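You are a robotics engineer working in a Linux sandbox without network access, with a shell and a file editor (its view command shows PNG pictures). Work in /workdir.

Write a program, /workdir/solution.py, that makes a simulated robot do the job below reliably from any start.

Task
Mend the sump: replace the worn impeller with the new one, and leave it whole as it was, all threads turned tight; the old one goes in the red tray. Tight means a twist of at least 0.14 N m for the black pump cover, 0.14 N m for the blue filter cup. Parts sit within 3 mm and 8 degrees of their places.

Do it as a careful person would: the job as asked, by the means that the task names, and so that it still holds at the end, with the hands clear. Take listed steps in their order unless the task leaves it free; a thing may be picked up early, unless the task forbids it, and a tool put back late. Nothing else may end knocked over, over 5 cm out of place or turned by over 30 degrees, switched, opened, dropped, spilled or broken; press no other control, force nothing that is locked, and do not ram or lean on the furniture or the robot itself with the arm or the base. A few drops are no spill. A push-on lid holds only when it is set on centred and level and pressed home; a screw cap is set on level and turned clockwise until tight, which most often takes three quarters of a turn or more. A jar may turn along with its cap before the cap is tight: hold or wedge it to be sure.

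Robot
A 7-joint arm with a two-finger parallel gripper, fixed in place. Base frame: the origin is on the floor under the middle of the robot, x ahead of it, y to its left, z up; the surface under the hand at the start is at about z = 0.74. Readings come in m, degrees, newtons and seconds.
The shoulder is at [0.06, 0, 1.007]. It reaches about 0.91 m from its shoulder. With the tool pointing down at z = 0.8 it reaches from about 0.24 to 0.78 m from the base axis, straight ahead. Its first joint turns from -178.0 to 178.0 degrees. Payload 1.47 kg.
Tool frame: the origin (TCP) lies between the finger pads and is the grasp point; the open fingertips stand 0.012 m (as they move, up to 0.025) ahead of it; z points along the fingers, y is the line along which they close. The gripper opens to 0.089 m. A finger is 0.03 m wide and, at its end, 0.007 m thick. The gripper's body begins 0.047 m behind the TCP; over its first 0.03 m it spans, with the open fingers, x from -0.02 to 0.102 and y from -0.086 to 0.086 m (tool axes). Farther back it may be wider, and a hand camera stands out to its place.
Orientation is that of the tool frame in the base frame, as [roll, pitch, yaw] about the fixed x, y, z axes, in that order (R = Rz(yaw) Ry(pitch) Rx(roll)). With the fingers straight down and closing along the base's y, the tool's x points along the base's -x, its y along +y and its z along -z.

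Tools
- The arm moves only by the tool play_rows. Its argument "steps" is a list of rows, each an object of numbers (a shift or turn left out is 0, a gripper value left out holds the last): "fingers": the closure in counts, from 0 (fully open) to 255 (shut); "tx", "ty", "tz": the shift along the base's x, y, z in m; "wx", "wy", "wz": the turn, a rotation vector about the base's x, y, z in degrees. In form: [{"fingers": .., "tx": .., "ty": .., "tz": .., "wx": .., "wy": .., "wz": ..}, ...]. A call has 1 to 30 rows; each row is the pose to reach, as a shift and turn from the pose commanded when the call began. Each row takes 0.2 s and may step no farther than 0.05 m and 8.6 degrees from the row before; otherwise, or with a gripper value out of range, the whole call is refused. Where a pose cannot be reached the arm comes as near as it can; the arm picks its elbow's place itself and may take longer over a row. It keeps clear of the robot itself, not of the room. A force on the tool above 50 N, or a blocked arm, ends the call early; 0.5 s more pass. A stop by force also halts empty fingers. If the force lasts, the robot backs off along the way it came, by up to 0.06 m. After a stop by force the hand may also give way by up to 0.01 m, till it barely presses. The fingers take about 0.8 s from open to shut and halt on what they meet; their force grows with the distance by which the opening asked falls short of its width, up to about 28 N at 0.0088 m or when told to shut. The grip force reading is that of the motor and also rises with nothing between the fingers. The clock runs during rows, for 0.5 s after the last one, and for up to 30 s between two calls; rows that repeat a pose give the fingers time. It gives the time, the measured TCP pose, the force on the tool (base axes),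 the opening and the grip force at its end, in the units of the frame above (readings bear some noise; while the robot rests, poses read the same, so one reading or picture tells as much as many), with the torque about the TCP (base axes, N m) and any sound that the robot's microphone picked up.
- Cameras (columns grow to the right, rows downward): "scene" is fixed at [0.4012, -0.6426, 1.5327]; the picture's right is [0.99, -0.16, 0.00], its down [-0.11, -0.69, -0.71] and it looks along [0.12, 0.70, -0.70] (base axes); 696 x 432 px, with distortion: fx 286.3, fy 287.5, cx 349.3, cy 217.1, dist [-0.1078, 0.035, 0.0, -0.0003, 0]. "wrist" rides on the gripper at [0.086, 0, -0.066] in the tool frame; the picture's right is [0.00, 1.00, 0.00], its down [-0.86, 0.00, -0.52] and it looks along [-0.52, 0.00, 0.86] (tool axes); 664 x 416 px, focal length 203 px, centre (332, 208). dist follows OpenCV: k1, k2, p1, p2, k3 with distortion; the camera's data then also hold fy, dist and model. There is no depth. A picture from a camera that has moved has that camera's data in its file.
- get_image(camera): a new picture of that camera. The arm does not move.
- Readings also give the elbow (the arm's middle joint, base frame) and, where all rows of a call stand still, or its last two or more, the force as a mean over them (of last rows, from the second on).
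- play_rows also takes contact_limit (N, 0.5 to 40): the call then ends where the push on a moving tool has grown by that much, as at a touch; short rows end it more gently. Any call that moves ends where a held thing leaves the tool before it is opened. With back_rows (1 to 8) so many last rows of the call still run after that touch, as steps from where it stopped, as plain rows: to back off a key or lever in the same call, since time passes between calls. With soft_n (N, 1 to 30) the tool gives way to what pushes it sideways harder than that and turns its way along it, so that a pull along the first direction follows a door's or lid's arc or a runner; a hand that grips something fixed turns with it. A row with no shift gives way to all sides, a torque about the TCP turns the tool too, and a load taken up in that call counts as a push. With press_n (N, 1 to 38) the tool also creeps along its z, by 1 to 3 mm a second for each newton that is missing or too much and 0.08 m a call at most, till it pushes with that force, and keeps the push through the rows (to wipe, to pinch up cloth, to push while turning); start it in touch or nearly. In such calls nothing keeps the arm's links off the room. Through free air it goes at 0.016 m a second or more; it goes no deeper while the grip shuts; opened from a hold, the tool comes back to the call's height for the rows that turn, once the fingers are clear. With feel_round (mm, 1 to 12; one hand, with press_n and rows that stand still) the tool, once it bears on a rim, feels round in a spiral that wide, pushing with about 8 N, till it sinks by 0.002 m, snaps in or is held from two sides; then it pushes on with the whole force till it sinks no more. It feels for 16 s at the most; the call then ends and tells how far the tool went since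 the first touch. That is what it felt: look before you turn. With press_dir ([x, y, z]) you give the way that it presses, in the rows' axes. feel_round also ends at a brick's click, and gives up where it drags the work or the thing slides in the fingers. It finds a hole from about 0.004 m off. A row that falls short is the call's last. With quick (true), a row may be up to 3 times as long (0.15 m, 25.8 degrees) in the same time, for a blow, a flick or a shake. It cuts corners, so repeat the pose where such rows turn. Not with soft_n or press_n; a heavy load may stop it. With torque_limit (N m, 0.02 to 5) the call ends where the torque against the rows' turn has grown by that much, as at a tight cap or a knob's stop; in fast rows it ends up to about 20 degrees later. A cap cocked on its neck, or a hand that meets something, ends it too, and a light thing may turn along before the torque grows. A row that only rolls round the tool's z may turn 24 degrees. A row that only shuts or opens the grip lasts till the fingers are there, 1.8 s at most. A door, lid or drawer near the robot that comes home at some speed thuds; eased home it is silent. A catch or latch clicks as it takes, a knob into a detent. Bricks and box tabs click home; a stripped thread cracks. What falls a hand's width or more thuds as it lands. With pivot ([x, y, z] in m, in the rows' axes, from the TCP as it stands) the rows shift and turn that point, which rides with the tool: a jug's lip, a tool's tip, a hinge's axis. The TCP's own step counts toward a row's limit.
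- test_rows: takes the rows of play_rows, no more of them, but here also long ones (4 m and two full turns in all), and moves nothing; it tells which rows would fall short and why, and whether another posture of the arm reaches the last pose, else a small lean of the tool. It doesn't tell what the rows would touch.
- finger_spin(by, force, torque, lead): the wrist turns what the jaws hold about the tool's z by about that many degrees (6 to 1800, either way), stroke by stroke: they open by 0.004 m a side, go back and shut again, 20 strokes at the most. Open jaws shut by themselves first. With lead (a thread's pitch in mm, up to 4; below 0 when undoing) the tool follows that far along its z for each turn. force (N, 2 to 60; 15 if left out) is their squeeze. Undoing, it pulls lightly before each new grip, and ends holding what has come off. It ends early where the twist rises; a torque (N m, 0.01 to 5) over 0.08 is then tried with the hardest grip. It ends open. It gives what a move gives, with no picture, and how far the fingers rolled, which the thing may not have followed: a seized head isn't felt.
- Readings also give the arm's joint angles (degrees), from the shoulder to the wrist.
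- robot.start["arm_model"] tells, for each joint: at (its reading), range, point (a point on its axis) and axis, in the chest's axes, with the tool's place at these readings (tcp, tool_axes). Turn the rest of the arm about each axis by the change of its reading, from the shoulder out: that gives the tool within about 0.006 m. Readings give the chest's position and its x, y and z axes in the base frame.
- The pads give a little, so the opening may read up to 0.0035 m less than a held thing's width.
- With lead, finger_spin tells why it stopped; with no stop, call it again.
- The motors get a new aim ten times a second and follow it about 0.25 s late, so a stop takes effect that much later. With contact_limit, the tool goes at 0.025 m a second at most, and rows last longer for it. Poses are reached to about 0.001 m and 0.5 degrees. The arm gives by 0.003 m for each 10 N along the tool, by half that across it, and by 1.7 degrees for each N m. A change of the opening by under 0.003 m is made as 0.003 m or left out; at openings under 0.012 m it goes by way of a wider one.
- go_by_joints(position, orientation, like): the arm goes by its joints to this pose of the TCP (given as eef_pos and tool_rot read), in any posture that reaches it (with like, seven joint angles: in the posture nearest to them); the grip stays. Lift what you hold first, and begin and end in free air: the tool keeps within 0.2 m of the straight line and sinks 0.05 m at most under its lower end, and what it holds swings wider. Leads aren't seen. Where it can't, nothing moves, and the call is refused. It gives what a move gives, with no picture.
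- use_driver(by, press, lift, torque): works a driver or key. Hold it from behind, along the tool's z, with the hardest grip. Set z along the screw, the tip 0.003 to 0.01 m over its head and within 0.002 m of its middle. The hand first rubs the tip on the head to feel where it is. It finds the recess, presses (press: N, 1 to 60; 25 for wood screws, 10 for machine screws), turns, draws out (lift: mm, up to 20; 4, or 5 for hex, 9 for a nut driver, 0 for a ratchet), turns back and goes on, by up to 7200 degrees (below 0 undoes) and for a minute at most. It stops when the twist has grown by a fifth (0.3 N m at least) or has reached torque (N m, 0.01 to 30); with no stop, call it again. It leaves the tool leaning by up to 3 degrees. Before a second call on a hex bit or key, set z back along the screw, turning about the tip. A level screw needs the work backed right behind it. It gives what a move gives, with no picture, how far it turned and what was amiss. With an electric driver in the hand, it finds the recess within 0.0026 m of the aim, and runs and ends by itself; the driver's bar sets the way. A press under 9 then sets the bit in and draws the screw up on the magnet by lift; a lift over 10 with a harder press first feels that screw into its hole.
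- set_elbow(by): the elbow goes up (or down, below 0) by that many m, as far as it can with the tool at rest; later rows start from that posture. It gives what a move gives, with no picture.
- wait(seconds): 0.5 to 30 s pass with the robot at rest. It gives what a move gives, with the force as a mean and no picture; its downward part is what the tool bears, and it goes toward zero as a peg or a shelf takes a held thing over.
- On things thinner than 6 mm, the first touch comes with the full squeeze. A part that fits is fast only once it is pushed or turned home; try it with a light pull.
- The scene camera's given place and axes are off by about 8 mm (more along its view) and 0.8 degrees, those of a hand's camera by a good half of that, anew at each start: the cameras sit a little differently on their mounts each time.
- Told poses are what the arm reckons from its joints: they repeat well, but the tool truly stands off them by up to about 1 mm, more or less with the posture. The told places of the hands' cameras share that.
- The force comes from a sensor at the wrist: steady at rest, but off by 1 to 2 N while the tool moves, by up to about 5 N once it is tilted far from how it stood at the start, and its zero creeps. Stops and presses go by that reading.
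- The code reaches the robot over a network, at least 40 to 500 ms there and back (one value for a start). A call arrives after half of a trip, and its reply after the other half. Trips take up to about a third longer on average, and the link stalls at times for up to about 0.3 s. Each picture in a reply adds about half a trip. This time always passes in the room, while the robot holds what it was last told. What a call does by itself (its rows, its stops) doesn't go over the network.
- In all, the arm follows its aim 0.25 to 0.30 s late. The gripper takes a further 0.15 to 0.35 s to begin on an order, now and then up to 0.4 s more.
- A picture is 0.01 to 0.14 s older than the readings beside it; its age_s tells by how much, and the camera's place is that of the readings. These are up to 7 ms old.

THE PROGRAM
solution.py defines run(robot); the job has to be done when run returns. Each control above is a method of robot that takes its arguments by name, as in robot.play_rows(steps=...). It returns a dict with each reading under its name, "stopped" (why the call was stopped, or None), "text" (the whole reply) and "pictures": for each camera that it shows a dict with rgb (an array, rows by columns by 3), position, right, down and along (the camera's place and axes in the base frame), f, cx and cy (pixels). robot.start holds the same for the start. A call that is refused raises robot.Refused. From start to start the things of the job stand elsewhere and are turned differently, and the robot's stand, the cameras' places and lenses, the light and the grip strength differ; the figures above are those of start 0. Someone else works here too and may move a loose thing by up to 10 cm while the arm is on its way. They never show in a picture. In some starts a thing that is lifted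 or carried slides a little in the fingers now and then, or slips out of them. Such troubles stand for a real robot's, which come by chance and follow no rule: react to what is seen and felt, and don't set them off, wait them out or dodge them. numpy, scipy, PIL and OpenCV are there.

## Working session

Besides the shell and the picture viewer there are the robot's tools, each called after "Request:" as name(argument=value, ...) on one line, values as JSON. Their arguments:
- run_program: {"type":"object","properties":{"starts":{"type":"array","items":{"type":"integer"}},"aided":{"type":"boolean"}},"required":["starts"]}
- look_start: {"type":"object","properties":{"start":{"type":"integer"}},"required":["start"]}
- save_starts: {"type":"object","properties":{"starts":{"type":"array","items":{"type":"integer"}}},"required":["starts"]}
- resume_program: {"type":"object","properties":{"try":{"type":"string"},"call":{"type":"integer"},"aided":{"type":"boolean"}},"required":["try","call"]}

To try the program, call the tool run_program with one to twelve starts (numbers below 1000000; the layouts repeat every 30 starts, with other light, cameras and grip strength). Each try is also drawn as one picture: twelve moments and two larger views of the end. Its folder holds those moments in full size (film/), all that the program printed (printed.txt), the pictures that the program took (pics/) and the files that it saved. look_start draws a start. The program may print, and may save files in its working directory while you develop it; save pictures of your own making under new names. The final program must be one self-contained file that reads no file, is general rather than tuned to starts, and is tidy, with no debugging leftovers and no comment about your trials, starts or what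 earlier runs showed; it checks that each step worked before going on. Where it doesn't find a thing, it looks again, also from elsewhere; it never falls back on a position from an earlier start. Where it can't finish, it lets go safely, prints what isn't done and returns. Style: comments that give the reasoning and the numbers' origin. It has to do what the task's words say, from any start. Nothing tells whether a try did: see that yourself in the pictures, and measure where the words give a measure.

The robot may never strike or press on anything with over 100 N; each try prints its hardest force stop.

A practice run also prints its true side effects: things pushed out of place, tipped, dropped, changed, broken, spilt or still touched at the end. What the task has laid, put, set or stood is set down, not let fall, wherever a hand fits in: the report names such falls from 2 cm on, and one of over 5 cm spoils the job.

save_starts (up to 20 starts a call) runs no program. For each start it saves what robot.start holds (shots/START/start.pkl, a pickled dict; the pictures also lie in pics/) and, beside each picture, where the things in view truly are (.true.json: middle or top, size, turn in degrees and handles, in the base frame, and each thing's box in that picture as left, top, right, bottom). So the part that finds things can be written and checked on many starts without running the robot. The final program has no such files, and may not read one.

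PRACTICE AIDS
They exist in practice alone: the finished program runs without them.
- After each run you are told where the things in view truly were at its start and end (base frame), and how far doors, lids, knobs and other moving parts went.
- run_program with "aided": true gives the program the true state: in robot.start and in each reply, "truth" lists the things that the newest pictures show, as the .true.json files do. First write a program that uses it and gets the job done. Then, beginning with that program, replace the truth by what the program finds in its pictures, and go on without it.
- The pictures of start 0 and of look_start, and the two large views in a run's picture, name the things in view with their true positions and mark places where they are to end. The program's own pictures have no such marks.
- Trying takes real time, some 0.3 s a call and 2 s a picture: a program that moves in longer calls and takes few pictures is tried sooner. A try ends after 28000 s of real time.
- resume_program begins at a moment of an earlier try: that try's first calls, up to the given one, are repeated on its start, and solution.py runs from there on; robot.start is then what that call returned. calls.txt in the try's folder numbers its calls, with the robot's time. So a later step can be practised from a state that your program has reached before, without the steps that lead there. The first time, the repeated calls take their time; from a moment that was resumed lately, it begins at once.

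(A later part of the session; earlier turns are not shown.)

View /tmp/m.png

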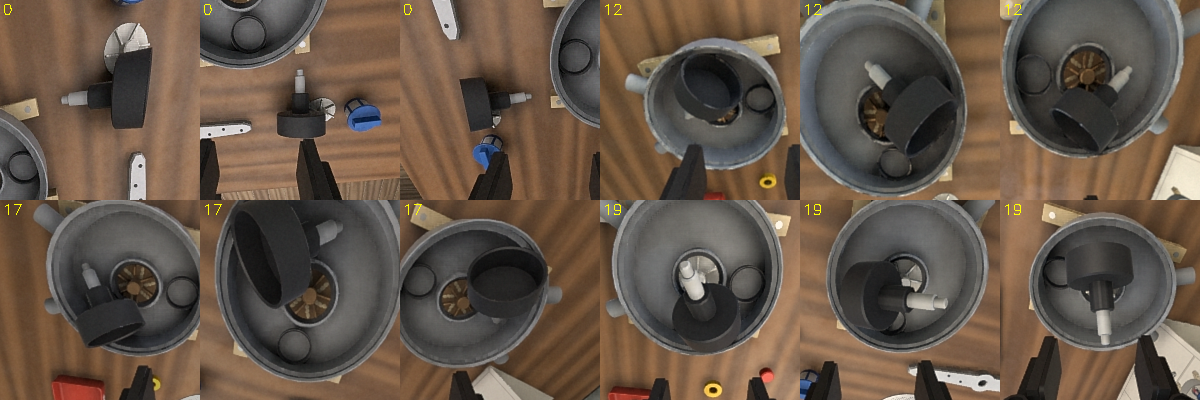

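```bash
cd /workdir; ls; ls dev; cat dev/build.sh; wc -l dev/*.py; cat dev/shapes.py dev/parts.py
```

```text
cams.py
dev
pics
runs
shots
solution.py
start0
tab.py
arm.py
build.sh
cases.py
drops.py
ds.py
e1.py
e10.py
e11.py
e12.py
e13.py
e2.py
e3.py
e4.py
e5.py
e6.py
e7.py
e8.py
e9.py
ed.py
harness.py
job.py
lib.py
mont.py
motion.py
p.sh
parts.py
rect.py
shapes.py
sight.py
sum.sh
t1.py
t2.py
t3.py
t4.py
t5.py
t6.py
tune.py
v.py
#!/bin/sh
cd /workdir; cat dev/shapes.py > solution.py; for f in parts sight; do printf '\n\n' >> solution.py; cat dev/$f.py >> solution.py; done; cat dev/motion.py dev/job.py >> solution.py
for f in "$@"; do cat dev/$f.py >> solution.py; done
python3 -c "import ast;ast.parse(open('/workdir/solution.py').read())"; wc -l solution.py
    66 dev/arm.py
    15 dev/cases.py
    24 dev/drops.py
    14 dev/ds.py
    19 dev/e1.py
    39 dev/e10.py
    11 dev/e11.py
    99 dev/e12.py
   143 dev/e13.py
    18 dev/e2.py
    25 dev/e3.py
    31 dev/e4.py
    16 dev/e5.py
    25 dev/e6.py
    15 dev/e7.py
    10 dev/e8.py
    15 dev/e9.py
     7 dev/ed.py
    44 dev/harness.py
   603 dev/job.py
    71 dev/lib.py
    12 dev/mont.py
   140 dev/motion.py
    44 dev/parts.py
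    15 dev/rect.py
   129 dev/shapes.py
   227 dev/sight.py
    32 dev/t1.py
    20 dev/t2.py
    21 dev/t3.py
    17 dev/t4.py
    17 dev/t5.py
    13 dev/t6.py
    46 dev/tune.py
    17 dev/v.py
  2060 total
import copy
import functools

import cv2
import numpy as np
from scipy.optimize import least_squares
from scipy.spatial.transform import Rotation

MM = 0.001


def frame(place=(0, 0, 0), turn=(0, 0, 0)):
    """A 4 x 4 pose from a place (m) and a rotation vector (degrees)."""
    pose = np.eye(4)
    pose[:3, :3] = Rotation.from_rotvec(turn, degrees=True).as_matrix()
    pose[:3, 3] = place
    return pose


def carried(pose, points):
    return points @ pose[:3, :3].T + pose[:3, 3]


def heading(pose):
    return np.degrees(np.arctan2(pose[1, 0], pose[0, 0]))


def tilt(pose):
    return np.degrees(np.arccos(np.clip(pose[2, 2], -1, 1)))


class Solid:
    """An outline drawn up from one height to another. Its edges are rows of
    [point, direction, normal of one face, normal of the other face]."""

    def __init__(self, low, high):
        self.low, self.high = low * MM, high * MM

    def lattice(self, pitch):
        """Points that fill the solid, about `pitch` apart."""
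        xy = np.stack(np.meshgrid(*[np.linspace(a, b, int((b - a) / pitch) + 2) for a, b in self.extent.T]), -1).reshape(-1, 2)
        xy = xy[self.outside(xy) < 0.5 * MM]
        levels = np.linspace(self.low, self.high, int((self.high - self.low) / pitch) + 2)
        return np.c_[np.tile(xy, (len(levels), 1)), np.repeat(levels, len(xy))]

    def rims(self, points, normals, which):
        """The edges round the outline, at the top (t) and the bottom (b)."""
        rows = []
        for letter, z, up in (("t", self.high, 1), ("b", self.low, -1)):
            if letter in which:
                edge = np.zeros((len(points), 4, 3))
                edge[:, 0, :2], edge[:, 0, 2] = points, z
                edge[:, 1, :2] = normals[:, ::-1] * [-1, 1]
                edge[:, 2, :2], edge[:, 3, 2] = normals, up
                rows.append(edge)
        return np.concatenate(rows) if rows else np.zeros((0, 4, 3))


class Disc(Solid):
    def __init__(self, radius, low, high, rims="tb", bore=0, at=(0, 0)):
        super().__init__(low, high)
        self.radius, self.bore, self.at = radius * MM, bore * MM, np.array(at) * MM
        self.extent = self.at + [[-self.radius], [self.radius]]
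        self.edges = self.circle(self.radius, 1, rims)
        if bore:
            self.edges = np.r_[self.edges, self.circle(self.bore, -1, "t" if "i" in rims else "")]

    def circle(self, radius, side, which):
        angles = np.linspace(0, 2 * np.pi, int(8 * np.sqrt(radius / MM)) + 8, endpoint=False)
        ways = np.c_[np.cos(angles), np.sin(angles)]
        return self.rims(self.at + radius * ways, side * ways, which)

    def outside(self, xy):
        r = np.linalg.norm(xy - self.at, axis=-1)
        return np.maximum(r - self.radius, self.bore - r) if self.bore else r - self.radius

    def flanks(self, eye):
        """The two lines where the round wall turns away from the eye."""
        way = eye[:2] - self.at
        heights = np.arange(self.low + 2 * MM, self.high - MM, 2 * MM)
        if np.linalg.norm(way) <= self.radius or not len(heights):
            return np.zeros((0, 4, 3))
        angles = np.arctan2(way[1], way[0]) + np.array([-1, 1]) * np.arccos(self.radius / np.linalg.norm(way))
        edge = np.zeros((2, len(heights), 4, 3))
        edge[..., 0, :2] = (self.at + self.radius * np.c_[np.cos(angles), np.sin(angles)])[:, None]
        edge[..., 0, 2], edge[..., 1, 2] = heights, 1
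        return edge.reshape(-1, 4, 3)


class Slab(Solid):
    """The corners go anticlockwise round a convex outline."""

    def __init__(self, corners, low, high, rims="tb", turn=0):
        super().__init__(low, high)
        self.corners = np.array(corners, float) @ frame(turn=(0, 0, turn))[:2, :2].T * MM
        self.extent = np.array([self.corners.min(axis=0), self.corners.max(axis=0)])
        sides = np.roll(self.corners, -1, axis=0) - self.corners
        lengths = np.linalg.norm(sides, axis=1)
        self.normals = sides[:, ::-1] * [1, -1] / lengths[:, None]
        counts = np.round(lengths / max(3 * MM, lengths.max() / 24)).astype(int)
        side = np.repeat(np.arange(len(sides)), counts)
        shares = np.concatenate([(np.arange(n) + 0.5) / max(n, 1) for n in counts])
        self.edges = self.rims(self.corners[side] + shares[:, None] * sides[side], self.normals[side], rims)

    def outside(self, xy):
        return (xy @ self.normals.T - np.sum(self.normals * self.corners, axis=1)).max(axis=-1)

    def flanks(self, eye):
        return np.zeros((0, 4, 3))


def box(x0, x1, y0, y1, low, high, **more):
    return Slab([(x0, y0), (x1, y0), (x1, y1), (x0, y1)], low, high, **more)


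def hidden(solids, points, eye):
    """Which points have one of the solids between them and the eye (all in the solids' frame)."""
    rays = eye - points
    rise = np.where(np.abs(rays[:, 2]) < 1e-6, 1e-6, rays[:, 2])
    first = 1.5 * MM / np.linalg.norm(rays, axis=1)
    result = np.zeros(len(points), bool)
    for solid in solids:
        ends = (np.array([[solid.low], [solid.high]]) - points[:, 2]) / rise
        near, far = np.maximum(ends.min(axis=0), first), np.minimum(ends.max(axis=0), 1)
        crossing = np.flatnonzero(near < far)
        along = np.linspace(near[crossing], far[crossing], 16)
        inside = solid.outside(points[crossing, :2] + along[..., None] * rays[crossing, :2]) < -0.2 * MM
        result[crossing] |= inside.any(axis=0)
    return result
RANDOM = np.random.default_rng(0)


class Thing:
    def __init__(self, name, solids, colour, period=0, seat=None, neck=(0, 0), waist=None):
        self.name, self.solids, self.colour, self.period = name, solids, colour, period
        self.neck, self.waist = np.array(neck) * MM, np.array(waist or neck) * MM
        self.seat = None if seat is None else frame(np.array(seat) * MM)
        self.height = max(solid.high for solid in solids)
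        self.edges = np.concatenate([solid.edges for solid in solids])
        self.radius = np.linalg.norm(self.edges[:, 0, :2], axis=1).max()
        self.middle = np.array([0, 0, self.height / 2])
        self.flesh = RANDOM.permutation(np.concatenate([solid.lattice(3 * MM) for solid in solids]))


def impeller(name, colour):
    vanes = [box(8, 26.5, 2.2, 3.8, 2.5, 10, rims="t", turn=turn) for turn in range(0, 360, 60)]
    return Thing(name, [Disc(27, 0, 2.5), box(-3.5, 3.5, -2.5, 2.5, 0, 1, rims="b"), Disc(9, 0, 24, ""), Disc(8, 24, 25, "t"), *vanes], colour, 60, (0, 0, 38), (19, 18), (1, 54))


BLADE = [(20, -17.5), (148, -11), (162, -4), (162, 4), (148, 11), (20, 17.5)]
NOZZLES = [(side * x, side * y) for side in (1, -1) for x, y in ((48, 5), (78, -5), (108, 5), (143, -3))]
CAP = Thing("red hub cap", [Disc(13, 0, 15.5, "b"), Disc(5.3, 0, 1, "b"), Disc(11.3, 15.5, 17, "t")], "red", 0, (0, 0, 133), (7, 26))
ARM = Thing("grey spray arm", [Disc(23.5, 0, 16, "tbi", bore=9.5), Slab(BLADE, 2, 14), Slab(BLADE, 2, 14, turn=180),
                               *[Disc(3, 16, 16, "t", at=at) for at in NOZZLES]], "pale", 180, (0, 0, 116), (6, 47))
RING = Thing("yellow bearing ring", [Disc(18, 0, 12, "tbi", bore=9.4)], "yellow", 0, (0, 0, 104), (6.5, 36))
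CUP = Thing("blue filter cup", [Disc(20.5, 0, 39, "b"), Disc(27, 39, 41.5), box(-21, 21, -5.5, 5.5, 41.5, 57.5, rims="t")],
            "blue", 180, (0, -66, 36), (50, 12), (39, 54))
SCREEN = Thing("steel screen", [Disc(95, 0, 3, "t", bore=15.5), Disc(21, 3, 18, "tbi", bore=15.5), Disc(22.5, 3, 3, "t", at=(0, -66))],
               "pale", 360, (0, 0, 72), (10, 42))
COVER = Thing("black pump cover", [Disc(41, 0, 31.5), Disc(36.5, 0, 1, "b"), Disc(14.8, 31.5, 67.5, "t"), Disc(8, 68, 96), Disc(5, 96, 107, "t")],
              "black", 0, (0, 0, 36), (47, 30), (52, 30))
WORN, NEW = impeller("worn impeller", "brown"), impeller("new impeller", "pale")
BOWL = Thing("sump", [Disc(100, 30, 80, "t", bore=97), Disc(100, 0, 36, ""), Disc(35, 36, 47, "ti", bore=32.5),
                      *[box(x, x + 22, -105, 105, 0, 30, rims="") for x in (-85, 63)], box(-70, 70, 90, 122, 30, 62, rims="")], "pale", 360)
TRAY = Thing("red tray", [box(-60, 60, -50, 50, 0, 4, rims="b"), *[box(-x, x, y - 3, y, 4, 25, rims="t", turn=turn)
                          for x, y, turn in ((60, 50, 0), (50, 60, 90), (60, 50, 180), (50, 60, 270))]], "red", 180)


def fingers(gap):
    """The two fingers in the tool's frame."""
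    half, tip = gap / MM / 2, np.interp(gap, [0.04, 0.06, 0.089], [24.5, 21, 12])
    return [box(-15, 15, *sorted((side * half, side * (half + thick))), -47, end, rims="")
            for side in (1, -1) for thick, end in ((8, tip), (15, tip - 16), (32, tip - 45))]
```

```bash
cd /workdir; cat dev/sight.py dev/motion.py
```

```text
def sample(image, pixels):
    """The image's values between its pixels, for any array of [column, row]."""
    flat = pixels.reshape(-1, pixels.shape[-2], 2).astype(np.float32)
    return cv2.remap(image, flat, None, cv2.INTER_LINEAR).reshape(pixels.shape[:-1] + image.shape[2:])


def camera_pose(picture):
    pose = frame(picture["position"])
    pose[:3, :3] = Rotation.from_matrix(np.array([picture[axis] for axis in ("right", "down", "along")]).T).as_matrix()
    return pose


class View:
    """A picture of the wrist camera, with the poses that the camera and the tool had."""

    def __init__(self, picture, mount, gap, wood):
        self.f, self.middle = picture["f"], np.array([picture["cx"], picture["cy"]]) - 0.5
        self.camera = self.told = camera_pose(picture)
        self.tool, self.fingers = self.told @ np.linalg.inv(mount), fingers(gap)
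        self.rgb = (picture["rgb"] * (WOOD / wood)).astype(np.float32)
        self.size = np.array(self.rgb.shape[1::-1])
        self.channels = cv2.GaussianBlur(self.rgb @ CHANNELS, (0, 0), 0.6)
        self.maps = {}

    def likeness(self, colour):
        """For each pixel, how like that colour it is (0 to 1)."""
        if colour not in self.maps:
            r, g, b = np.moveaxis(np.log((cv2.GaussianBlur(self.rgb, (0, 0), 0.8) + 8) / (WOOD + 8)), -1, 0)
            usual, play = COLOURS[colour]
            off = np.sum(((np.dstack([r - g, b - g, (r + g + b) / 3]) - usual) / play) ** 2, axis=-1)
            like = (1 / (1 + off ** 2)).astype(np.float32)
            for solid in self.fingers:
                corners = np.array([[*corner, z] for corner in solid.corners for z in (solid.low, solid.high)])
                cv2.fillConvexPoly(like, cv2.convexHull(self.project(carried(self.tool, corners)).astype(np.int32)), 0)
            self.maps[colour] = like
        return self.maps[colour]

    def grain(self, blur):
        """For each pixel the direction of the edges near it, as the cosine and sine of twice their angle; shorter
        where they are faint or run every way."""
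        if blur not in self.maps:
            dx, dy = (cv2.Sobel(self.channels, -1, *order, scale=1 / 8) for order in ((1, 0), (0, 1)))
            xx, xy, yy = (cv2.GaussianBlur(np.sum(a * b, axis=-1), (0, 0), blur) for a, b in ((dx, dx), (dx, dy), (dy, dy)))
            faint = 0.025 * (self.channels[..., 0] + 25)
            self.maps[blur] = np.dstack([yy - xx, -2 * xy]) / (xx + yy + faint ** 2)[..., None]
        return self.maps[blur]

    def rate(self, thing, poses, blur, count):
        """How well each of many poses suits the picture: the thing's colour inside its outline and not outside,
        and edges that run as its own do."""
        local = (np.linalg.inv(self.camera) @ poses).astype(np.float32)
        turn, shift = local[:, :3, :3], local[:, None, :3, 3]
        edges = thing.edges[np.linspace(0, len(thing.edges) - 1, count).astype(int)].astype(np.float32)

        def pixels(points):
            seen = (turn.reshape(-1, 3) @ points.T.astype(np.float32)).reshape(len(poses), 3, -1).transpose(0, 2, 1) + shift
            return self.middle.astype(np.float32) + seen[..., :2] * (self.f / np.maximum(seen[..., 2:], 0.01))

        eye = -(shift @ turn)[:, 0]
        first, second = (eye @ edges[:, k].T > np.sum(edges[:, k] * edges[:, 0], axis=1) for k in (2, 3))
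        shown, outline = first | second, first ^ second
        at = pixels(edges[:, 0])
        u, v = np.moveaxis(pixels(edges[:, 0] + MM * edges[:, 1]) - at, -1, 0)
        grain = sample(self.grain(blur), at)
        agree = (grain[..., 0] * (u * u - v * v) + grain[..., 1] * 2 * u * v) / (u * u + v * v + 1e-9)
        rates = 2 * np.sum(agree * shown, axis=1) / (shown.sum(axis=1) + 5)
        if thing.colour:
            inside = sample(self.likeness(thing.colour), pixels(thing.flesh[: count // 2]))
            outside = sample(self.likeness(thing.colour), pixels(edges[:, 0] + 4 * MM * (edges[:, 2] + edges[:, 3])))
            rates += inside.mean(axis=1) - np.sum(outside * outline, axis=1) / (outline.sum(axis=1) + 5)
        return rates

    def project(self, points, camera=None):
        local = carried(np.linalg.inv(self.camera if camera is None else camera), points)
        return self.middle + self.f * local[..., :2] / np.maximum(local[..., 2:], 0.01)

    def visible(self, thing, pose, others):
        """The edges of a thing that show in this picture."""
        eye = carried(np.linalg.inv(pose), self.camera[:3, 3])
        edges = thing.edges[(np.einsum("nij,nj->ni", thing.edges[:, 2:], eye - thing.edges[:, 0]) > 0).any(axis=1)]
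        edges = np.concatenate([edges, *[solid.flanks(eye) for solid in thing.solids]])
        pixels = self.project(carried(pose, edges[:, 0]))
        edges = edges[((pixels > 6) & (pixels < self.size - 6)).all(axis=1)]
        for solids, place in [(thing.solids, pose), (self.fingers, self.tool), *[(t.solids, p) for t, p in others if t is not thing]]:
            back = np.linalg.inv(place)
            edges = edges[~hidden(solids, carried(back @ pose, edges[:, 0]), carried(back, self.camera[:3, 3]))]
        return edges

    def match(self, edges, pose, reach):
        """Looks square to each edge, up to `reach` pixels, for the step in the picture that is strongest and
        nearest. Gives the edges' normals, the pixels found and how clear each step is (0 to 1)."""
        pixels = self.project(carried(pose, edges[:, 0]))
        along = self.project(carried(pose, edges[:, 0] + 0.1 * MM * edges[:, 1])) - pixels
        along /= np.linalg.norm(along, axis=1, keepdims=True) + 1e-9
        normals = along[:, ::-1] * [1, -1]
        offsets = np.arange(-reach - 1, reach + 1.01, 0.5)
        lines = pixels[:, None] + offsets[:, None] * normals[:, None]
        strip = np.array([sample(self.channels, lines + k * along[:, None]) for k in (-1, 0, 1)])
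        across = np.linalg.norm((strip[:, :, 2:] - strip[:, :, :-2]).mean(axis=0), axis=-1)
        sideways = np.linalg.norm(strip[2] - strip[0], axis=-1)[:, 1:-1] / 2
        left, peak, right = across[:, :-2], across[:, 1:-1], across[:, 2:]
        faint = 0.03 * (strip[1, :, 2:-2, 0] + 25)
        clear = np.clip((peak ** 2 - 2 * sideways[:, 1:-1] ** 2) / (peak ** 2 + faint ** 2), 0, 1) * ((peak >= left) & (peak > right))
        best = np.argmax(clear * np.sqrt(peak) * np.exp(-(offsets[2:-2] / reach) ** 2), axis=1)
        pick = np.arange(len(edges)), best
        bend = np.minimum(left[pick] - 2 * peak[pick] + right[pick], -1e-6)
        found = offsets[2:-2][best] + np.clip(0.25 * (left[pick] - right[pick]) / bend, -0.25, 0.25)
        return normals, pixels + found[:, None] * normals, clear[pick]


def likeness_of(thing, view, pose):
    """A copy of the thing with just those edges that this picture shows clearly, each moved to where it is seen."""
    edges = view.visible(thing, pose, ())
    normals, found, clear = view.match(edges, pose, 1.5)
    points = carried(np.linalg.inv(view.camera) @ pose, edges[:, 0])
    points[:, :2] = (found - view.middle) / view.f * points[:, 2:]
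    edges[:, 0] = carried(np.linalg.inv(pose) @ view.camera, points)
    flanks = ~edges[:, 2].any(axis=1)
    edges[flanks, 2:] = carried(np.linalg.inv(pose), view.camera[:3, 3]) - edges[flanks, :1]
    seen = copy.copy(thing)
    seen.edges, seen.solids, seen.colour = edges[clear > 0.6], [], None
    return seen


def adjust(views, arrange, spread, others=(), reaches=(3, 2, 1.5, 1.5)):
    """Moves things until their edges lie on those in the pictures. arrange(x) gives the shift of the camera on its
    mount (or None) and the things with their poses, for numbers x that are 0 give or take `spread`. Returns x and the
    share of the edges that the pictures bear out."""
    x, spread = np.zeros(len(spread)), np.array(spread, float)
    for reach in reaches:
        mount, things = arrange(x * spread)
        pairs = []
        for view in views:
            if mount is not None:
                view.camera = view.told @ mount
            for index, (thing, pose) in enumerate(things):
                edges = view.visible(thing, pose, [*things, *others])
                if len(edges):
                    pairs.append((view, index, edges[:, 0], *view.match(edges, pose, reach)))
        if not pairs:
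            return x * spread, 0.0
        clear = np.concatenate([pair[-1] for pair in pairs])

        def misses(x):
            mount, things = arrange(x * spread)
            return np.concatenate([np.sum(normals * (view.project(carried(things[index][1], points), None if mount is None else view.told @ mount) - found), axis=1)
                                   for view, index, points, normals, found, _ in pairs])

        for _ in range(4):
            miss = misses(x)
            slopes = np.array([(misses(x + 1e-3 * unit) - miss) / 1e-3 for unit in np.eye(len(x))])
            weights = clear / (1 + (miss / (0.3 * reach)) ** 2)
            x = x - np.linalg.solve((slopes * weights) @ slopes.T + np.eye(len(x)), (slopes * weights) @ miss + x)
    return x * spread, float(np.sum(clear * np.exp(-misses(x) ** 2)) / (len(clear) + 10))


def varied(pose, axes, x):
    """The pose shifted and turned by each row of x (m, degrees), along and about the given axes."""
    x = np.atleast_2d(x)
    moves = np.tile(np.eye(4), (len(x), 1, 1))
    moves[:, :3, :3], moves[:, :3, 3] = Rotation.from_rotvec(x[:, 3:], degrees=True).as_matrix(), x[:, :3]
    return axes @ moves @ np.linalg.inv(axes) @ pose


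def search(thing, views, pose, axes, spread, drop):
    """The few poses within `spread` of a guess that suit the pictures best: many are drawn at random, and the
    best of them climb by ever smaller random steps while the worse third drops out. drop(points), if given,
    tells how far each set of points would fall, so that only poses which rest on something are drawn."""
    points = carried(np.linalg.inv(axes) @ pose, thing.edges[:, 0])
    levers = np.sqrt(np.sum(points ** 2, axis=1, keepdims=True) - points ** 2).max(axis=0)
    cell = np.r_[[4 * MM] * 3, np.degrees(4 * MM / levers)]
    cells = np.maximum(2 * spread / cell * [1, 1, drop is None, 1, 1, 1], 1)
    count = int(np.clip(cells.prod(), 400, 150000 if drop else 60000))

    def rate(x, blur, detail):
        return np.concatenate([np.mean([view.rate(thing, varied(pose, axes, part), blur, detail) for view in views], axis=0)
                               for part in np.array_split(x, len(x) // 4000 + 1)])

    x = RANDOM.uniform(-spread, spread, (count, 6))
    if drop:
        outline = np.c_[thing.edges[:: len(thing.edges) // 50, 0], np.ones(len(thing.edges))[:: len(thing.edges) // 50]]
        for part in np.array_split(x, len(x) // 4000 + 1):
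            part[:, 2] -= drop((varied(pose, axes, part)[:, :3] @ outline.T).transpose(0, 2, 1))
    x = x[np.argsort(-rate(x, 2.5, 60))[: max(24, count // 200)]]
    stride = max(1, cells.prod() / count) ** (1 / max(1, np.sum(cells > 1)))
    while stride > 0.1:
        step = np.minimum(spread, cell * stride) * RANDOM.normal(0, 0.6, (len(x), 40, 6))
        young = np.clip(x[:, None] + step * (np.arange(40) > 0)[:, None], -spread, spread)
        rates = rate(young.reshape(-1, 6), 2.5 if stride > 0.4 else 1.5 if stride > 0.2 else 0.8, 150).reshape(len(x), 40)
        x = young[np.arange(len(x)), rates.argmax(axis=1)][np.argsort(-rates.max(axis=1))[: max(6, len(x) * 2 // 3)]]
        stride *= 0.7
    return x[:6]


def locate(thing, views, pose, spread, axes=None, others=(), drop=None):
    """Where a thing is, given a guess and how far off that may be (m and degrees along and about the axes, which
    pass through its middle, upright and along its heading, if not given). Returns the pose and how well the pictures bear it out."""
    axes = frame(carried(pose, thing.middle), (0, 0, heading(pose))) if axes is None else axes
    spread = np.array(spread, float) * [1, 1, 1, 1, 1, thing.period > 0 or spread[3] > 45]
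    free = np.flatnonzero(spread)
    results = []
    for rough in [np.zeros(6), *search(thing, views, pose, axes, spread, drop)]:
        start, pivot = varied(pose, axes, rough)[0], axes @ frame(rough[:3])

        def moved(x):
            return varied(start, pivot, np.eye(6)[free].T @ x)[0]

        x, share = adjust(views, lambda x: (None, [(thing, moved(x))]), np.minimum(spread, [0.003] * 3 + [3] * 3)[free], others, (2, 1.5, 1.5))
        if thing.colour:
            colour = np.mean([sample(view.likeness(thing.colour), view.project(carried(moved(x), thing.flesh[:300]))) for view in views])
            share *= min(1, 0.3 + 2 * colour)
        results.append((share - 0.08 * np.linalg.norm((rough[free] + x) / np.array(spread)[free]), moved(x), share))
    return max(results, key=lambda result: result[0])[1:]


COLOURS = {"wood": ((0, 0, -0.1), (0.13, 0.2, 1.0)),
           "red": ((0.6, 0.1, -0.3), (0.3, 0.2, 1.2)), "blue": ((-0.65, 0.72, -0.2), (0.3, 0.3, 1.2)),
           "yellow": ((-0.06, -0.7, 0), (0.18, 0.38, 1.2)), "brown": ((-0.03, -0.06, -0.8), (0.1, 0.13, 0.55)),
           "pale": ((-0.25, 0.25, 0.5), (0.13, 0.14, 0.7)), "black": ((-0.25, 0.27, -0.9), (0.13, 0.14, 0.6))}
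WOOD = np.array([120.0, 90.0, 66.0])
CHANNELS = np.array([[1 / 3, 1, 0.5], [1 / 3, -1, 0.5], [1 / 3, 0, -1]], np.float32)


def wood_colour(rgb):
    pixels = rgb[: len(rgb) // 2].reshape(-1, 3).astype(float)
    r, g, b = pixels.T
    return np.median(pixels[(r > 1.05 * g) & (g > 1.05 * b) & (g > 30)], axis=0)


SHOULDER = np.array([0.06, 0.0, 1.007])
WIDEST = 0.0889
UP = np.array([0, 0, 1.0, 0, 0, 0])


class Trouble(Exception):
    """A step went wrong; it may be tried again."""


class Slipped(Trouble):
    """What the fingers held has left them."""


def bearing(place):
    return np.degrees(np.arctan2(place[1] - SHOULDER[1], place[0] - SHOULDER[0]))


def nearest(angle, to, period=360):
    return angle + period * round((to - angle) / period)


def pose_of(stance):
    """A stance is [x, y, z, yaw, lean about x, lean about y]: the tool points down with its x along the yaw, and is
    then leant. The yaw is not wrapped, so that it also tells how far the last joint is wound."""
    return frame(stance[:3], (*stance[4:], 0)) @ frame(turn=(0, 0, stance[3])) @ frame(turn=(180, 0, 0))


def stance_of(pose, near=None):
    axis = np.array([pose[1, 2], -pose[0, 2], 0])
    lean = axis / (np.linalg.norm(axis) + 1e-12) * (180 - tilt(pose))
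    yaw = heading(frame(turn=-lean) @ pose)
    return np.r_[pose[:3, 3], nearest(yaw, bearing(pose[:3, 3]) if near is None else near), lean[:2]]


def reachable(stance):
    """From the arm's model: the wrist's middle lies 0.247 m behind the TCP and 0.076 m to the side; the upper arm is
    0.298 m long and the forearm 0.351 m, with its axis 13 degrees below the line from elbow to wrist. The last joint
    stands at about the bearing less the yaw and turns by 175 degrees. A tool that comes into line with the forearm
    flips the wrist over, so it may not lean outward that far."""
    along = pose_of(stance)[:3, 2]
    flange = stance[:3] - 0.247 * along - SHOULDER
    stretch = np.hypot(flange @ along, np.linalg.norm(np.cross(flange, along)) - 0.076)
    if not 0.14 < stretch < 0.643 or abs(stance[3] - bearing(stance)) > 155 - 0.6 * np.linalg.norm(stance[4:]):
        return False
    reach = np.linalg.norm(flange[:2])
    forearm = np.arctan2(flange[2], reach - 0.076) - np.arccos((0.351 ** 2 + stretch ** 2 - 0.298 ** 2) / (2 * 0.351 * stretch))
    return np.degrees(np.arctan2(along[:2] @ flange[:2] / reach, -along[2]) - forearm) + 13 < 80


def within_reach(stance):
    """The stance, drawn in over the middle of the bench until the arm reaches it with 2 cm to spare."""
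    stance = np.array(stance, float)
    for _ in range(60):
        if not reachable(stance + UP * 0.02):
            stance[:2] += 0.03 * ([0.45, 0] - stance[:2])
    return stance


def closure(gap):
    return int(round(255 * (1 - np.clip(gap / WIDEST, 0, 1))))


def line(start, goal, step, turn):
    """The stances from start to goal, at most `step` m and `turn` degrees apart."""
    way = goal - start
    count = max(np.linalg.norm(way[:3]) / step, (abs(way[3]) + np.linalg.norm(way[4:])) / turn, 1)
    return np.linspace(start, goal, int(np.ceil(count - 1e-6)) + 1)


class Arm:
    """Rows count from the pose last commanded, so this class keeps track of that pose."""

    def __init__(self, robot):
        self.robot, self.sounds = robot, []
        self.adopt(robot.start)

    def adopt(self, reply):
        self.now = reply
        pose = frame(reply["eef_pos"])
        pose[:3, :3] = Rotation.from_euler("xyz", reply["tool_rot"], degrees=True).as_matrix()
        self.stance = stance_of(pose, bearing(pose[:3, 3]) - reply["joint angles"][6])

    def play(self, rows, **options):
        """Returns why the rows ended early, or None."""
        self.now = self.robot.play_rows(steps=rows, **options)
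        self.sounds += [text for text in self.now["text"].splitlines() if "heard" in text]
        why = self.now["stopped"] or ("out of reach" if "out of reach" in self.now["text"] else None)
        if why or "press_n" in options:
            before = self.stance
            self.adopt(self.now)
            if why and "row's line" in why:
                self.stance[[0, 1, 3, 4, 5]] = before[[0, 1, 3, 4, 5]]
        if why and "left the tool" in why:
            raise Slipped(why)
        return why

    def follow(self, stances, gap=None, **options):
        """One row for each stance, in calls of 20 rows (that is less than half a turn), and one more to come to rest."""
        for first in range(0, len(stances), 20):
            batch = [*stances[first:first + 20], *([stances[-1]] if first + 20 >= len(stances) else [])]
            rows = []
            for stance in batch:
                turn = Rotation.from_matrix(pose_of(stance)[:3, :3] @ pose_of(self.stance)[:3, :3].T).as_rotvec(degrees=True)
                rows.append(dict(zip(("tx", "ty", "tz", "wx", "wy", "wz"), np.r_[stance[:3] - self.stance[:3], turn].tolist())))
                if gap is not None:
                    rows[-1]["fingers"] = closure(gap)
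            why = self.play(rows, **options)
            if why:
                return why
            self.stance = np.array(batch[-1])
        return None

    def move(self, goal, step=0.03, turn=8, **options):
        return self.follow(line(self.stance, goal, step, turn)[1:], **options)

    def lower(self, z, step=0.002):
        """Straight down to z, or until the hand meets something. Tells whether it did."""
        return self.move(self.stance + UP * (z - self.stance[2]), step=step, contact_limit=3.5) is not None

    def go_upright(self, stance):
        """Goes by the joints to a stance in free air, with the elbow in the upright plane through the tool."""
        angles = Rotation.from_matrix(pose_of(stance)[:3, :3]).as_euler("xyz", degrees=True)
        try:
            self.adopt(self.robot.go_by_joints(position=stance[:3].tolist(), orientation=angles.tolist(),
                                               like=[bearing(stance), 0, 0, 90, 0, 90, bearing(stance) - stance[3]]))
        except self.robot.Refused:
            self.adopt(self.robot.set_elbow(by=0.3))

    @property
    def twisted(self):
        return abs(self.now["joint angles"][2]) > 30 or abs(self.now["joint angles"][4]) > 100

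    def fingers(self, gap):
        self.play([{"fingers": closure(gap)}])

    @property
    def gap(self):
        return self.now["finger_gap"]
```

```bash
cd /workdir; sed -n 1,300p dev/job.py
```

```text
BENCH = 0.74
CELL, CORNER, CELLS = 0.004, np.array([-0.1, -1.1]), (330, 550)
CLEAR = 0.015
SURE = 0.33
TIPS = 0.0245
PAD = 0.020
STEEPEST = 55
PITCH = 0.004
TIGHT = 0.26
STACK = [CAP, ARM, RING, CUP, SCREEN, COVER]
THREADED = (CUP, COVER)
NEAR, MOVED, ANYWHERE = [0.015, 0.015, 0, 0, 0, 30], [0.13, 0.13, 0, 0, 0, 180], [0.35, 0.8, 0, 0, 0, 0]
SURVEY = [(0.42, -0.2, 1.15, -170), (0.42, 0.2, 1.15, -110), (0.38, -0.4, 1.12, -110), (0.55, 0, 1.12, -20)]
ROUND_THE_SUMP = [(0.01, 0, 0.22, -70), (0.04, 0, 0.28, -135), (0.06, 0.03, 0.23, 10), (0.08, -0.04, 0.29, 100), (0.01, 0, 0.2, 115)]


@functools.lru_cache(64)
def hand_points(gap):
    """Points on the hand in the tool's frame: those of the fingers, and those of the body, the camera and the wrist."""
    body = [box(-20, 102, -45, 45, -100, -47), box(-20, 20, -86, 86, -77, -47), Disc(50, -200, -90), Disc(125, -300, -200)]
    return (np.concatenate([solid.lattice(9 * MM) for solid in fingers(gap)]),
            np.concatenate([solid.lattice(22 * MM) for solid in body]))


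def cells(points):
    index = np.clip(np.round((points[..., :2] - CORNER) / CELL).astype(int), 0, np.array(CELLS) - 1)
    return index[..., 0], index[..., 1]


def grown(grid, by):
    size = 2 * int(round(by / CELL)) + 1
    return cv2.dilate(grid.astype(np.float32), cv2.getStructuringElement(cv2.MORPH_ELLIPSE, (size, size)))


def distances(taken):
    return cv2.distanceTransform((~taken).astype(np.uint8), cv2.DIST_L2, 5) * CELL


class Job:
    def __init__(self, robot):
        self.robot, self.arm = robot, Arm(robot)
        self.mount = np.linalg.inv(pose_of(self.arm.stance)) @ camera_pose(robot.start["pictures"]["wrist"])
        self.mount_error, self.wood, self.bench = np.eye(4), None, BENCH
        self.places, self.seats, self.astray, self.barred = {}, {}, set(), []
        self.held = self.in_hand = self.held_look = self.width = None
        self.unknown = np.zeros(CELLS, bool)

    # Seeing

    def look(self):
        picture = self.robot.get_image(camera="wrist")["pictures"]["wrist"]
        if self.wood is None:
            self.wood = wood_colour(picture["rgb"])
        view = View(picture, self.mount, self.arm.gap, self.wood)
        view.camera = view.told @ self.mount_error
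        self.arm.stance = stance_of(view.tool, self.arm.stance[3])
        return view

    def locate(self, thing, views, guess, spread):
        """Notes where the thing is, if the pictures show it near the guess, and tells whether they do."""
        spread = [*spread[:5], min(spread[5], thing.period / 2)]
        pose, share = locate(thing, views, guess, spread, others=self.places.items())
        if share > SURE:
            self.places[thing] = pose
        return share > SURE

    def survey(self):
        views = []

        def seek(thing, rough_place):
            for index, stance in enumerate(SURVEY):
                if index == len(views):
                    self.arm.go_upright(np.r_[stance, 0, 0])
                    self.arm.move(np.r_[stance, 0, 0], gap=WIDEST)
                    views.append(self.look())
                views[index].camera = views[index].told @ self.mount_error
                if self.locate(thing, [views[index]], *rough_place(views[index])):
                    return
            raise Trouble(f"the {thing.name} is nowhere to be seen")

        def by_the_cup(view):
            self.places[CUP] = locate(CUP, [view], frame([0.6, 0, BENCH + CUP.seat[2, 3]]), ANYWHERE)[0]
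            return frame([*self.places[CUP][:2, 3], BENCH + ARM.seat[2, 3]]), [0.09, 0.09, 0, 0, 0, 90]

        seek(ARM, by_the_cup)
        close = self.measure_sump()
        self.retreat()
        for thing in (TRAY, NEW):
            seek(thing, lambda view: (locate(thing, [view], frame([0.6, 0, self.bench]), ANYWHERE)[0], [0.04, 0.04, 0, 0, 0, 90]))
        ground = np.stack([*np.meshgrid(*[CORNER[k] + CELL * np.arange(CELLS[k]) for k in (0, 1)], indexing="ij"), np.full(CELLS, self.bench)], -1)
        bare = np.max([sample(view.likeness("wood"), view.project(ground)) for view in views + close], axis=0) > 0.4
        known = self.heights(0.03) > self.bench + MM
        self.unknown = cv2.morphologyEx((~bare & ~known).astype(np.uint8), cv2.MORPH_OPEN, np.ones((5, 5))) > 0

    def measure_sump(self):
        centre, views = self.places[ARM][:3, 3], []
        for back, aside, height, yaw in ROUND_THE_SUMP:
            place = carried(frame([*centre[:2], BENCH], (0, 0, bearing(centre))), np.array([-back, aside, height]))
            self.arm.move(np.r_[place, bearing(centre) + yaw, 0, 0])
            views.append(self.look())
        self.calibrate(views)
        self.bench = self.touch_cap() - CAP.height - CAP.seat[2, 3]
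        self.calibrate(views)
        if not self.locate(CUP, views, frame([*self.places[CUP][:2, 3], self.bench + CUP.seat[2, 3]]), [0.025, 0.025, 0, 0, 0, 90]):
            raise Trouble("the filter cup is not where it seemed to be")
        way = self.places[CUP][:2, 3] - self.places[BOWL][:2, 3]
        self.places[BOWL] = frame(self.places[BOWL][:3, 3], (0, 0, np.degrees(np.arctan2(way[1], way[0])) + 90))
        for thing in (*STACK, WORN, NEW):
            yaw = heading(self.places[thing]) - heading(self.places[BOWL]) if thing in (ARM, CUP) else 0
            self.seats[thing] = self.places[BOWL] @ thing.seat @ frame(turn=(0, 0, nearest(yaw, 0, 180)))
        self.places.update({thing: self.seats[thing] for thing in (*STACK, WORN)})
        return views

    def calibrate(self, views):
        arm = frame([0, 0, self.bench + ARM.seat[2, 3] - self.places[ARM][2, 3]]) @ self.places[ARM]
        slopes, shifts = [], []
        for view in views:
            view.camera = view.told
            pose, share = locate(ARM, [view], arm, [0.025, 0.025, 0.025, 0, 0, 5])
            if share > SURE:
                slopes.append(np.c_[-view.told[:3, :3], np.eye(3)[:, :2]])
                shifts.append(pose[:3, 3] - arm[:3, 3])
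                yaw = heading(pose)
        if len(slopes) < 3:
            raise Trouble("the sump does not show clearly enough")
        rough = np.linalg.lstsq(np.concatenate(slopes), np.concatenate(shifts), rcond=None)[0]

        def arrange(x):
            sump = frame([*(arm[:2, 3] + rough[3:] + x[6:8]), self.bench], (0, 0, yaw + x[8]))
            return frame(rough[:3] + x[:3], x[3:6]), [(BOWL, sump), (ARM, sump @ ARM.seat), (CAP, sump @ CAP.seat)]

        screen = [(SCREEN, arrange(np.zeros(9))[1][0][1] @ SCREEN.seat)]
        x, share = adjust(views, arrange, [0.005] * 3 + [1] * 3 + [0.005] * 2 + [2], screen, (3, 3, 2, 1.5, 1.5))
        if share < SURE:
            raise Trouble("the pictures of the sump do not agree")
        self.mount_error, things = arrange(x)
        self.places.update(things)

    def find(self, thing):
        """Looks for a thing from above the place where it was last. If it isn't simply there, looks from three sides,
        and then from higher up."""
        if self.arm.twisted:
            self.retreat()
            self.arm.go_upright(self.arm.stance)
        last = self.places[thing]
        for _ in range(3):
            guess = self.places[thing]
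            middle = carried(guess, thing.middle)
            z = max(self.bench + 0.16, carried(guess, thing.flesh)[:, 2].max() + 0.06)
            views = [self.look_over(middle, z)]
            if thing not in self.astray and self.locate(thing, views, guess, NEAR):
                return
            self.astray.add(thing)
            views += [self.look_over(middle, z, turn) for turn in (95, 190)]
            pose, share = self.whereabouts(thing, views, 0.13)
            if share > SURE:
                self.places[thing] = pose
                if np.linalg.norm(carried(pose, thing.middle)[:2] - middle[:2]) < 0.05 or tilt(pose) < 1e-3:
                    self.astray.discard(thing)
                    return
            else:
                self.places[thing], turn = last, RANDOM.uniform(-60, 60)
                views = [self.look_over(last[:2, 3] / 2 + [0.2, 0], self.bench + 0.36, turn + more) for more in (0, 130)]
                pose, share = self.whereabouts(thing, views, 0.35)
                if share > 0.7 * SURE:
                    self.places[thing] = pose
        self.places[thing] = last
        raise Trouble(f"the {thing.name} is not to be found")

    def whereabouts(self, thing, views, within):
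        """The likeliest pose of a thing that was moved or has fallen, and how well the pictures bear it out."""
        guess, tops = self.places[thing], self.heights(0, but=(thing, ARM))
        standing = frame([*carried(guess, thing.middle)[:2], self.bench], (0, 0, heading(guess)))

        def drop(points):
            return np.min(points[..., 2] - tops[cells(points)], axis=-1)

        tries = [(0, standing, [within, within, 0, 0, 0, thing.period / 2], None)]
        if thing in self.seats:
            seated = self.seats[thing] @ frame(turn=(0, 0, heading(guess) - heading(self.seats[thing])))
            tries += [(0, seated, [0.003, 0.003, 0.005, 0, 0, 30], None),
                      (0.05, standing, [within, within, 0.2, 45, 45, 30], drop),
                      (0.05, frame([0, 0, -0.015]) @ seated, [0.05, 0.05, 0.04, 25, 25, 30], None)]
            if thing is not SCREEN:
                tries.append((0.07, standing, [within, within, 0.2, 180, *((25, 45) if thing is ARM else (180, 180))], drop))
        best = (-1, guess, 0)
        for doubt, pose, spread, falls in tries:
            if best[0] < 0.55 or (thing is CAP and doubt > 0.06):
                pose, share = locate(thing, views, pose, spread, others=self.places.items(), drop=falls)
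                best = max(best, (share - doubt, pose, share), key=lambda result: result[0])
        score, pose, share = best
        if tilt(pose) > 1e-3:
            better, more = locate(thing, views, pose, [0.012] * 3 + [10, 10, thing.period / 2], pose @ frame(thing.middle), self.places.items())
            if more > share:
                pose, score = better, score + more - share
        if thing is RING and tilt(pose) > 90:
            pose = pose @ frame(2 * RING.middle, (180, 0, 0))
        return pose, score

    def look_over(self, place, z, turn=0):
        self.travel(within_reach([*place[:2], z, bearing(place) - 70 + turn, 0, 0]))
        return self.look()

    # Moving among the things

    def heights(self, margin, but=()):
        """A map of how high the known things stand, each widened by the margin."""
        tops = np.full(CELLS, self.bench)
        for thing, pose in self.places.items():
            if thing not in but:
                points = carried(pose, thing.flesh)
                np.maximum.at(tops, cells(points), points[:, 2])
        return grown(tops, margin) if margin else tops

    def rise(self, z):
        if z > self.arm.stance[2] + MM:
            self.arm.move(self.arm.stance + UP * (z - self.arm.stance[2]), step=0.02)

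    def retreat(self):
        """Takes the hand up, well clear of everything."""
        self.rise(self.bench + 0.19)
        self.arm.move(within_reach([*self.arm.stance[:2], self.bench + 0.25, self.arm.stance[3], 0, 0]))

    def travel(self, goal, gap=None):
        """Goes to the goal, or as near above it as is clear of everything, and no higher on the way than it must."""
        points = np.concatenate([*hand_points(self.arm.gap), *hand_points(gap or self.arm.gap)[:1]])
        if self.held:
            points = np.r_[points, carried(self.in_hand, np.r_[self.held.flesh[:1500], [[0, 0, 0]]])]
        tops = self.heights(CLEAR)
        path = line(self.arm.stance, goal, 0.01, 4)
        for stance in path:
            swept = carried(pose_of(stance), points)
            stance[2] += max(0, np.max(tops[cells(swept)] - swept[:, 2]) + CLEAR)
        index = np.arange(len(path))
        path[:, 2] = np.max(path[:, 2] - 0.015 * np.abs(index[:, None] - index), axis=1)
        self.rise(path[0, 2])
        rows = path[(len(path) - 1) % 2::2]
        why = self.arm.follow(rows, gap=gap)
        if why and np.linalg.norm(self.arm.stance[:3] - rows[-1, :3]) > 0.005:
            raise Trouble(f"the way was not free ({why})")
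        if self.held and self.arm.gap < self.width - 0.005:
            raise Slipped("the fingers have shut")

    def tip_depth(self, stance, gap, tops):
        """How far the fingers would dip into a map of heights (m)."""
        tips = carried(pose_of(stance), hand_points(gap)[0])
        return max(0, np.max(tops[cells(tips)] - tips[:, 2]) + MM)

    def crowding(self, stance, gap, room):
        """How far the hand would come into the room that it should leave round things (m)."""
        body = carried(pose_of(stance), hand_points(gap)[1])
        return (self.tip_depth(stance, gap, room[0]) + max(0, np.max(room[1][cells(body)] - body[:, 2]) + 0.005)
                + 0.01 * np.mean(room[2][cells(body)]))

    def room(self, but=()):
        return self.heights(0.004, but), self.heights(CLEAR, but), grown(self.unknown, 0.02)

    def free_spot(self, thing, near):
        """The pose on bare bench nearest to `near` that leaves room for the hand round the thing."""
        tops = self.heights(0)
        taken, tall = distances((tops > self.bench + MM) | self.unknown), distances((tops > self.bench + 0.05) | self.unknown)
        spots = np.stack(np.meshgrid(np.arange(0.3, 0.7, 0.01), np.arange(-0.7, 0.7, 0.01)), -1).reshape(-1, 2)
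        turned = frame(turn=(0, 0, heading(self.seats[thing])))
        outline = carried(turned, thing.edges[:, 0])[:, :2]
        reach = np.linalg.norm(spots - SHOULDER[:2], axis=1)
        lack = (np.maximum(0, 0.06 - taken[cells(spots[:, None] + outline)].min(axis=1)) + np.maximum(0, 0.125 - tall[cells(spots)])
                + np.maximum(0, np.abs(reach - 0.46) - 0.14))
        best = np.argmin(20 * lack + np.linalg.norm(spots - near[:2], axis=1))
        if lack[best] > 0.04:
            raise Trouble(f"there is no room on the bench for the {thing.name}")
        return frame([*spots[best], self.bench]) @ turned

    # Taking hold and letting go

    def plan_grip(self, thing):
        """The stance for taking the thing that leaves the hand most room, and the width that it then holds."""
        pose, tops, room, options = self.places[thing], self.heights(0, but=[thing]), self.room(but=[thing]), []
        for slant in range(0, 165, 5):
            height, width = thing.neck if slant < STEEPEST else thing.waist
            sine, cosine = np.sin(np.radians(slant)), np.cos(np.radians(slant))
            up, back = (PAD + 0.015 * sine + TIPS * (cosine - 1), 0) if slant < STEEPEST else (0, PAD)
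            for turn in range(-180, 180, 180 if thing is ARM or (thing is CUP and slant < STEEPEST) else 15):
                hold = frame([0, 0, height + up], (0, 0, turn)) @ frame(turn=(0, -slant, 0)) @ frame([0, 0, back], (180, 0, 0))
                stance = stance_of(pose @ hold)
                lean = np.linalg.norm(stance[4:])
                if lean < STEEPEST and reachable(stance + UP * 0.05):
                    lift = min(0.006, self.tip_depth(stance, width, tops)) if tilt(pose) > 3 else 0
                    stance = stance + UP * lift
                    cost = (self.crowding(stance, width + 0.018, room) + lift / 3 + 2e-4 * slant + 1e-4 * lean + 2e-6 * abs(turn)
                            + 1e-5 * max(0, abs(stance[3] - bearing(stance) + 40) - 90))
                    cost += 0.01 * sum(np.linalg.norm(stance[:3] - bad[:3]) < 0.01 and abs(nearest(stance[3] - bad[3], 0, 180)) < 20 for bad in self.barred)
                    options.append((cost, stance, width))
            if options and min(option[0] for option in options) < 2e-4 * (slant + 5):
                break
        if not options:
            raise Trouble(f"the {thing.name} is out of reach")
        return min(options, key=lambda option: option[0])[1:]
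```

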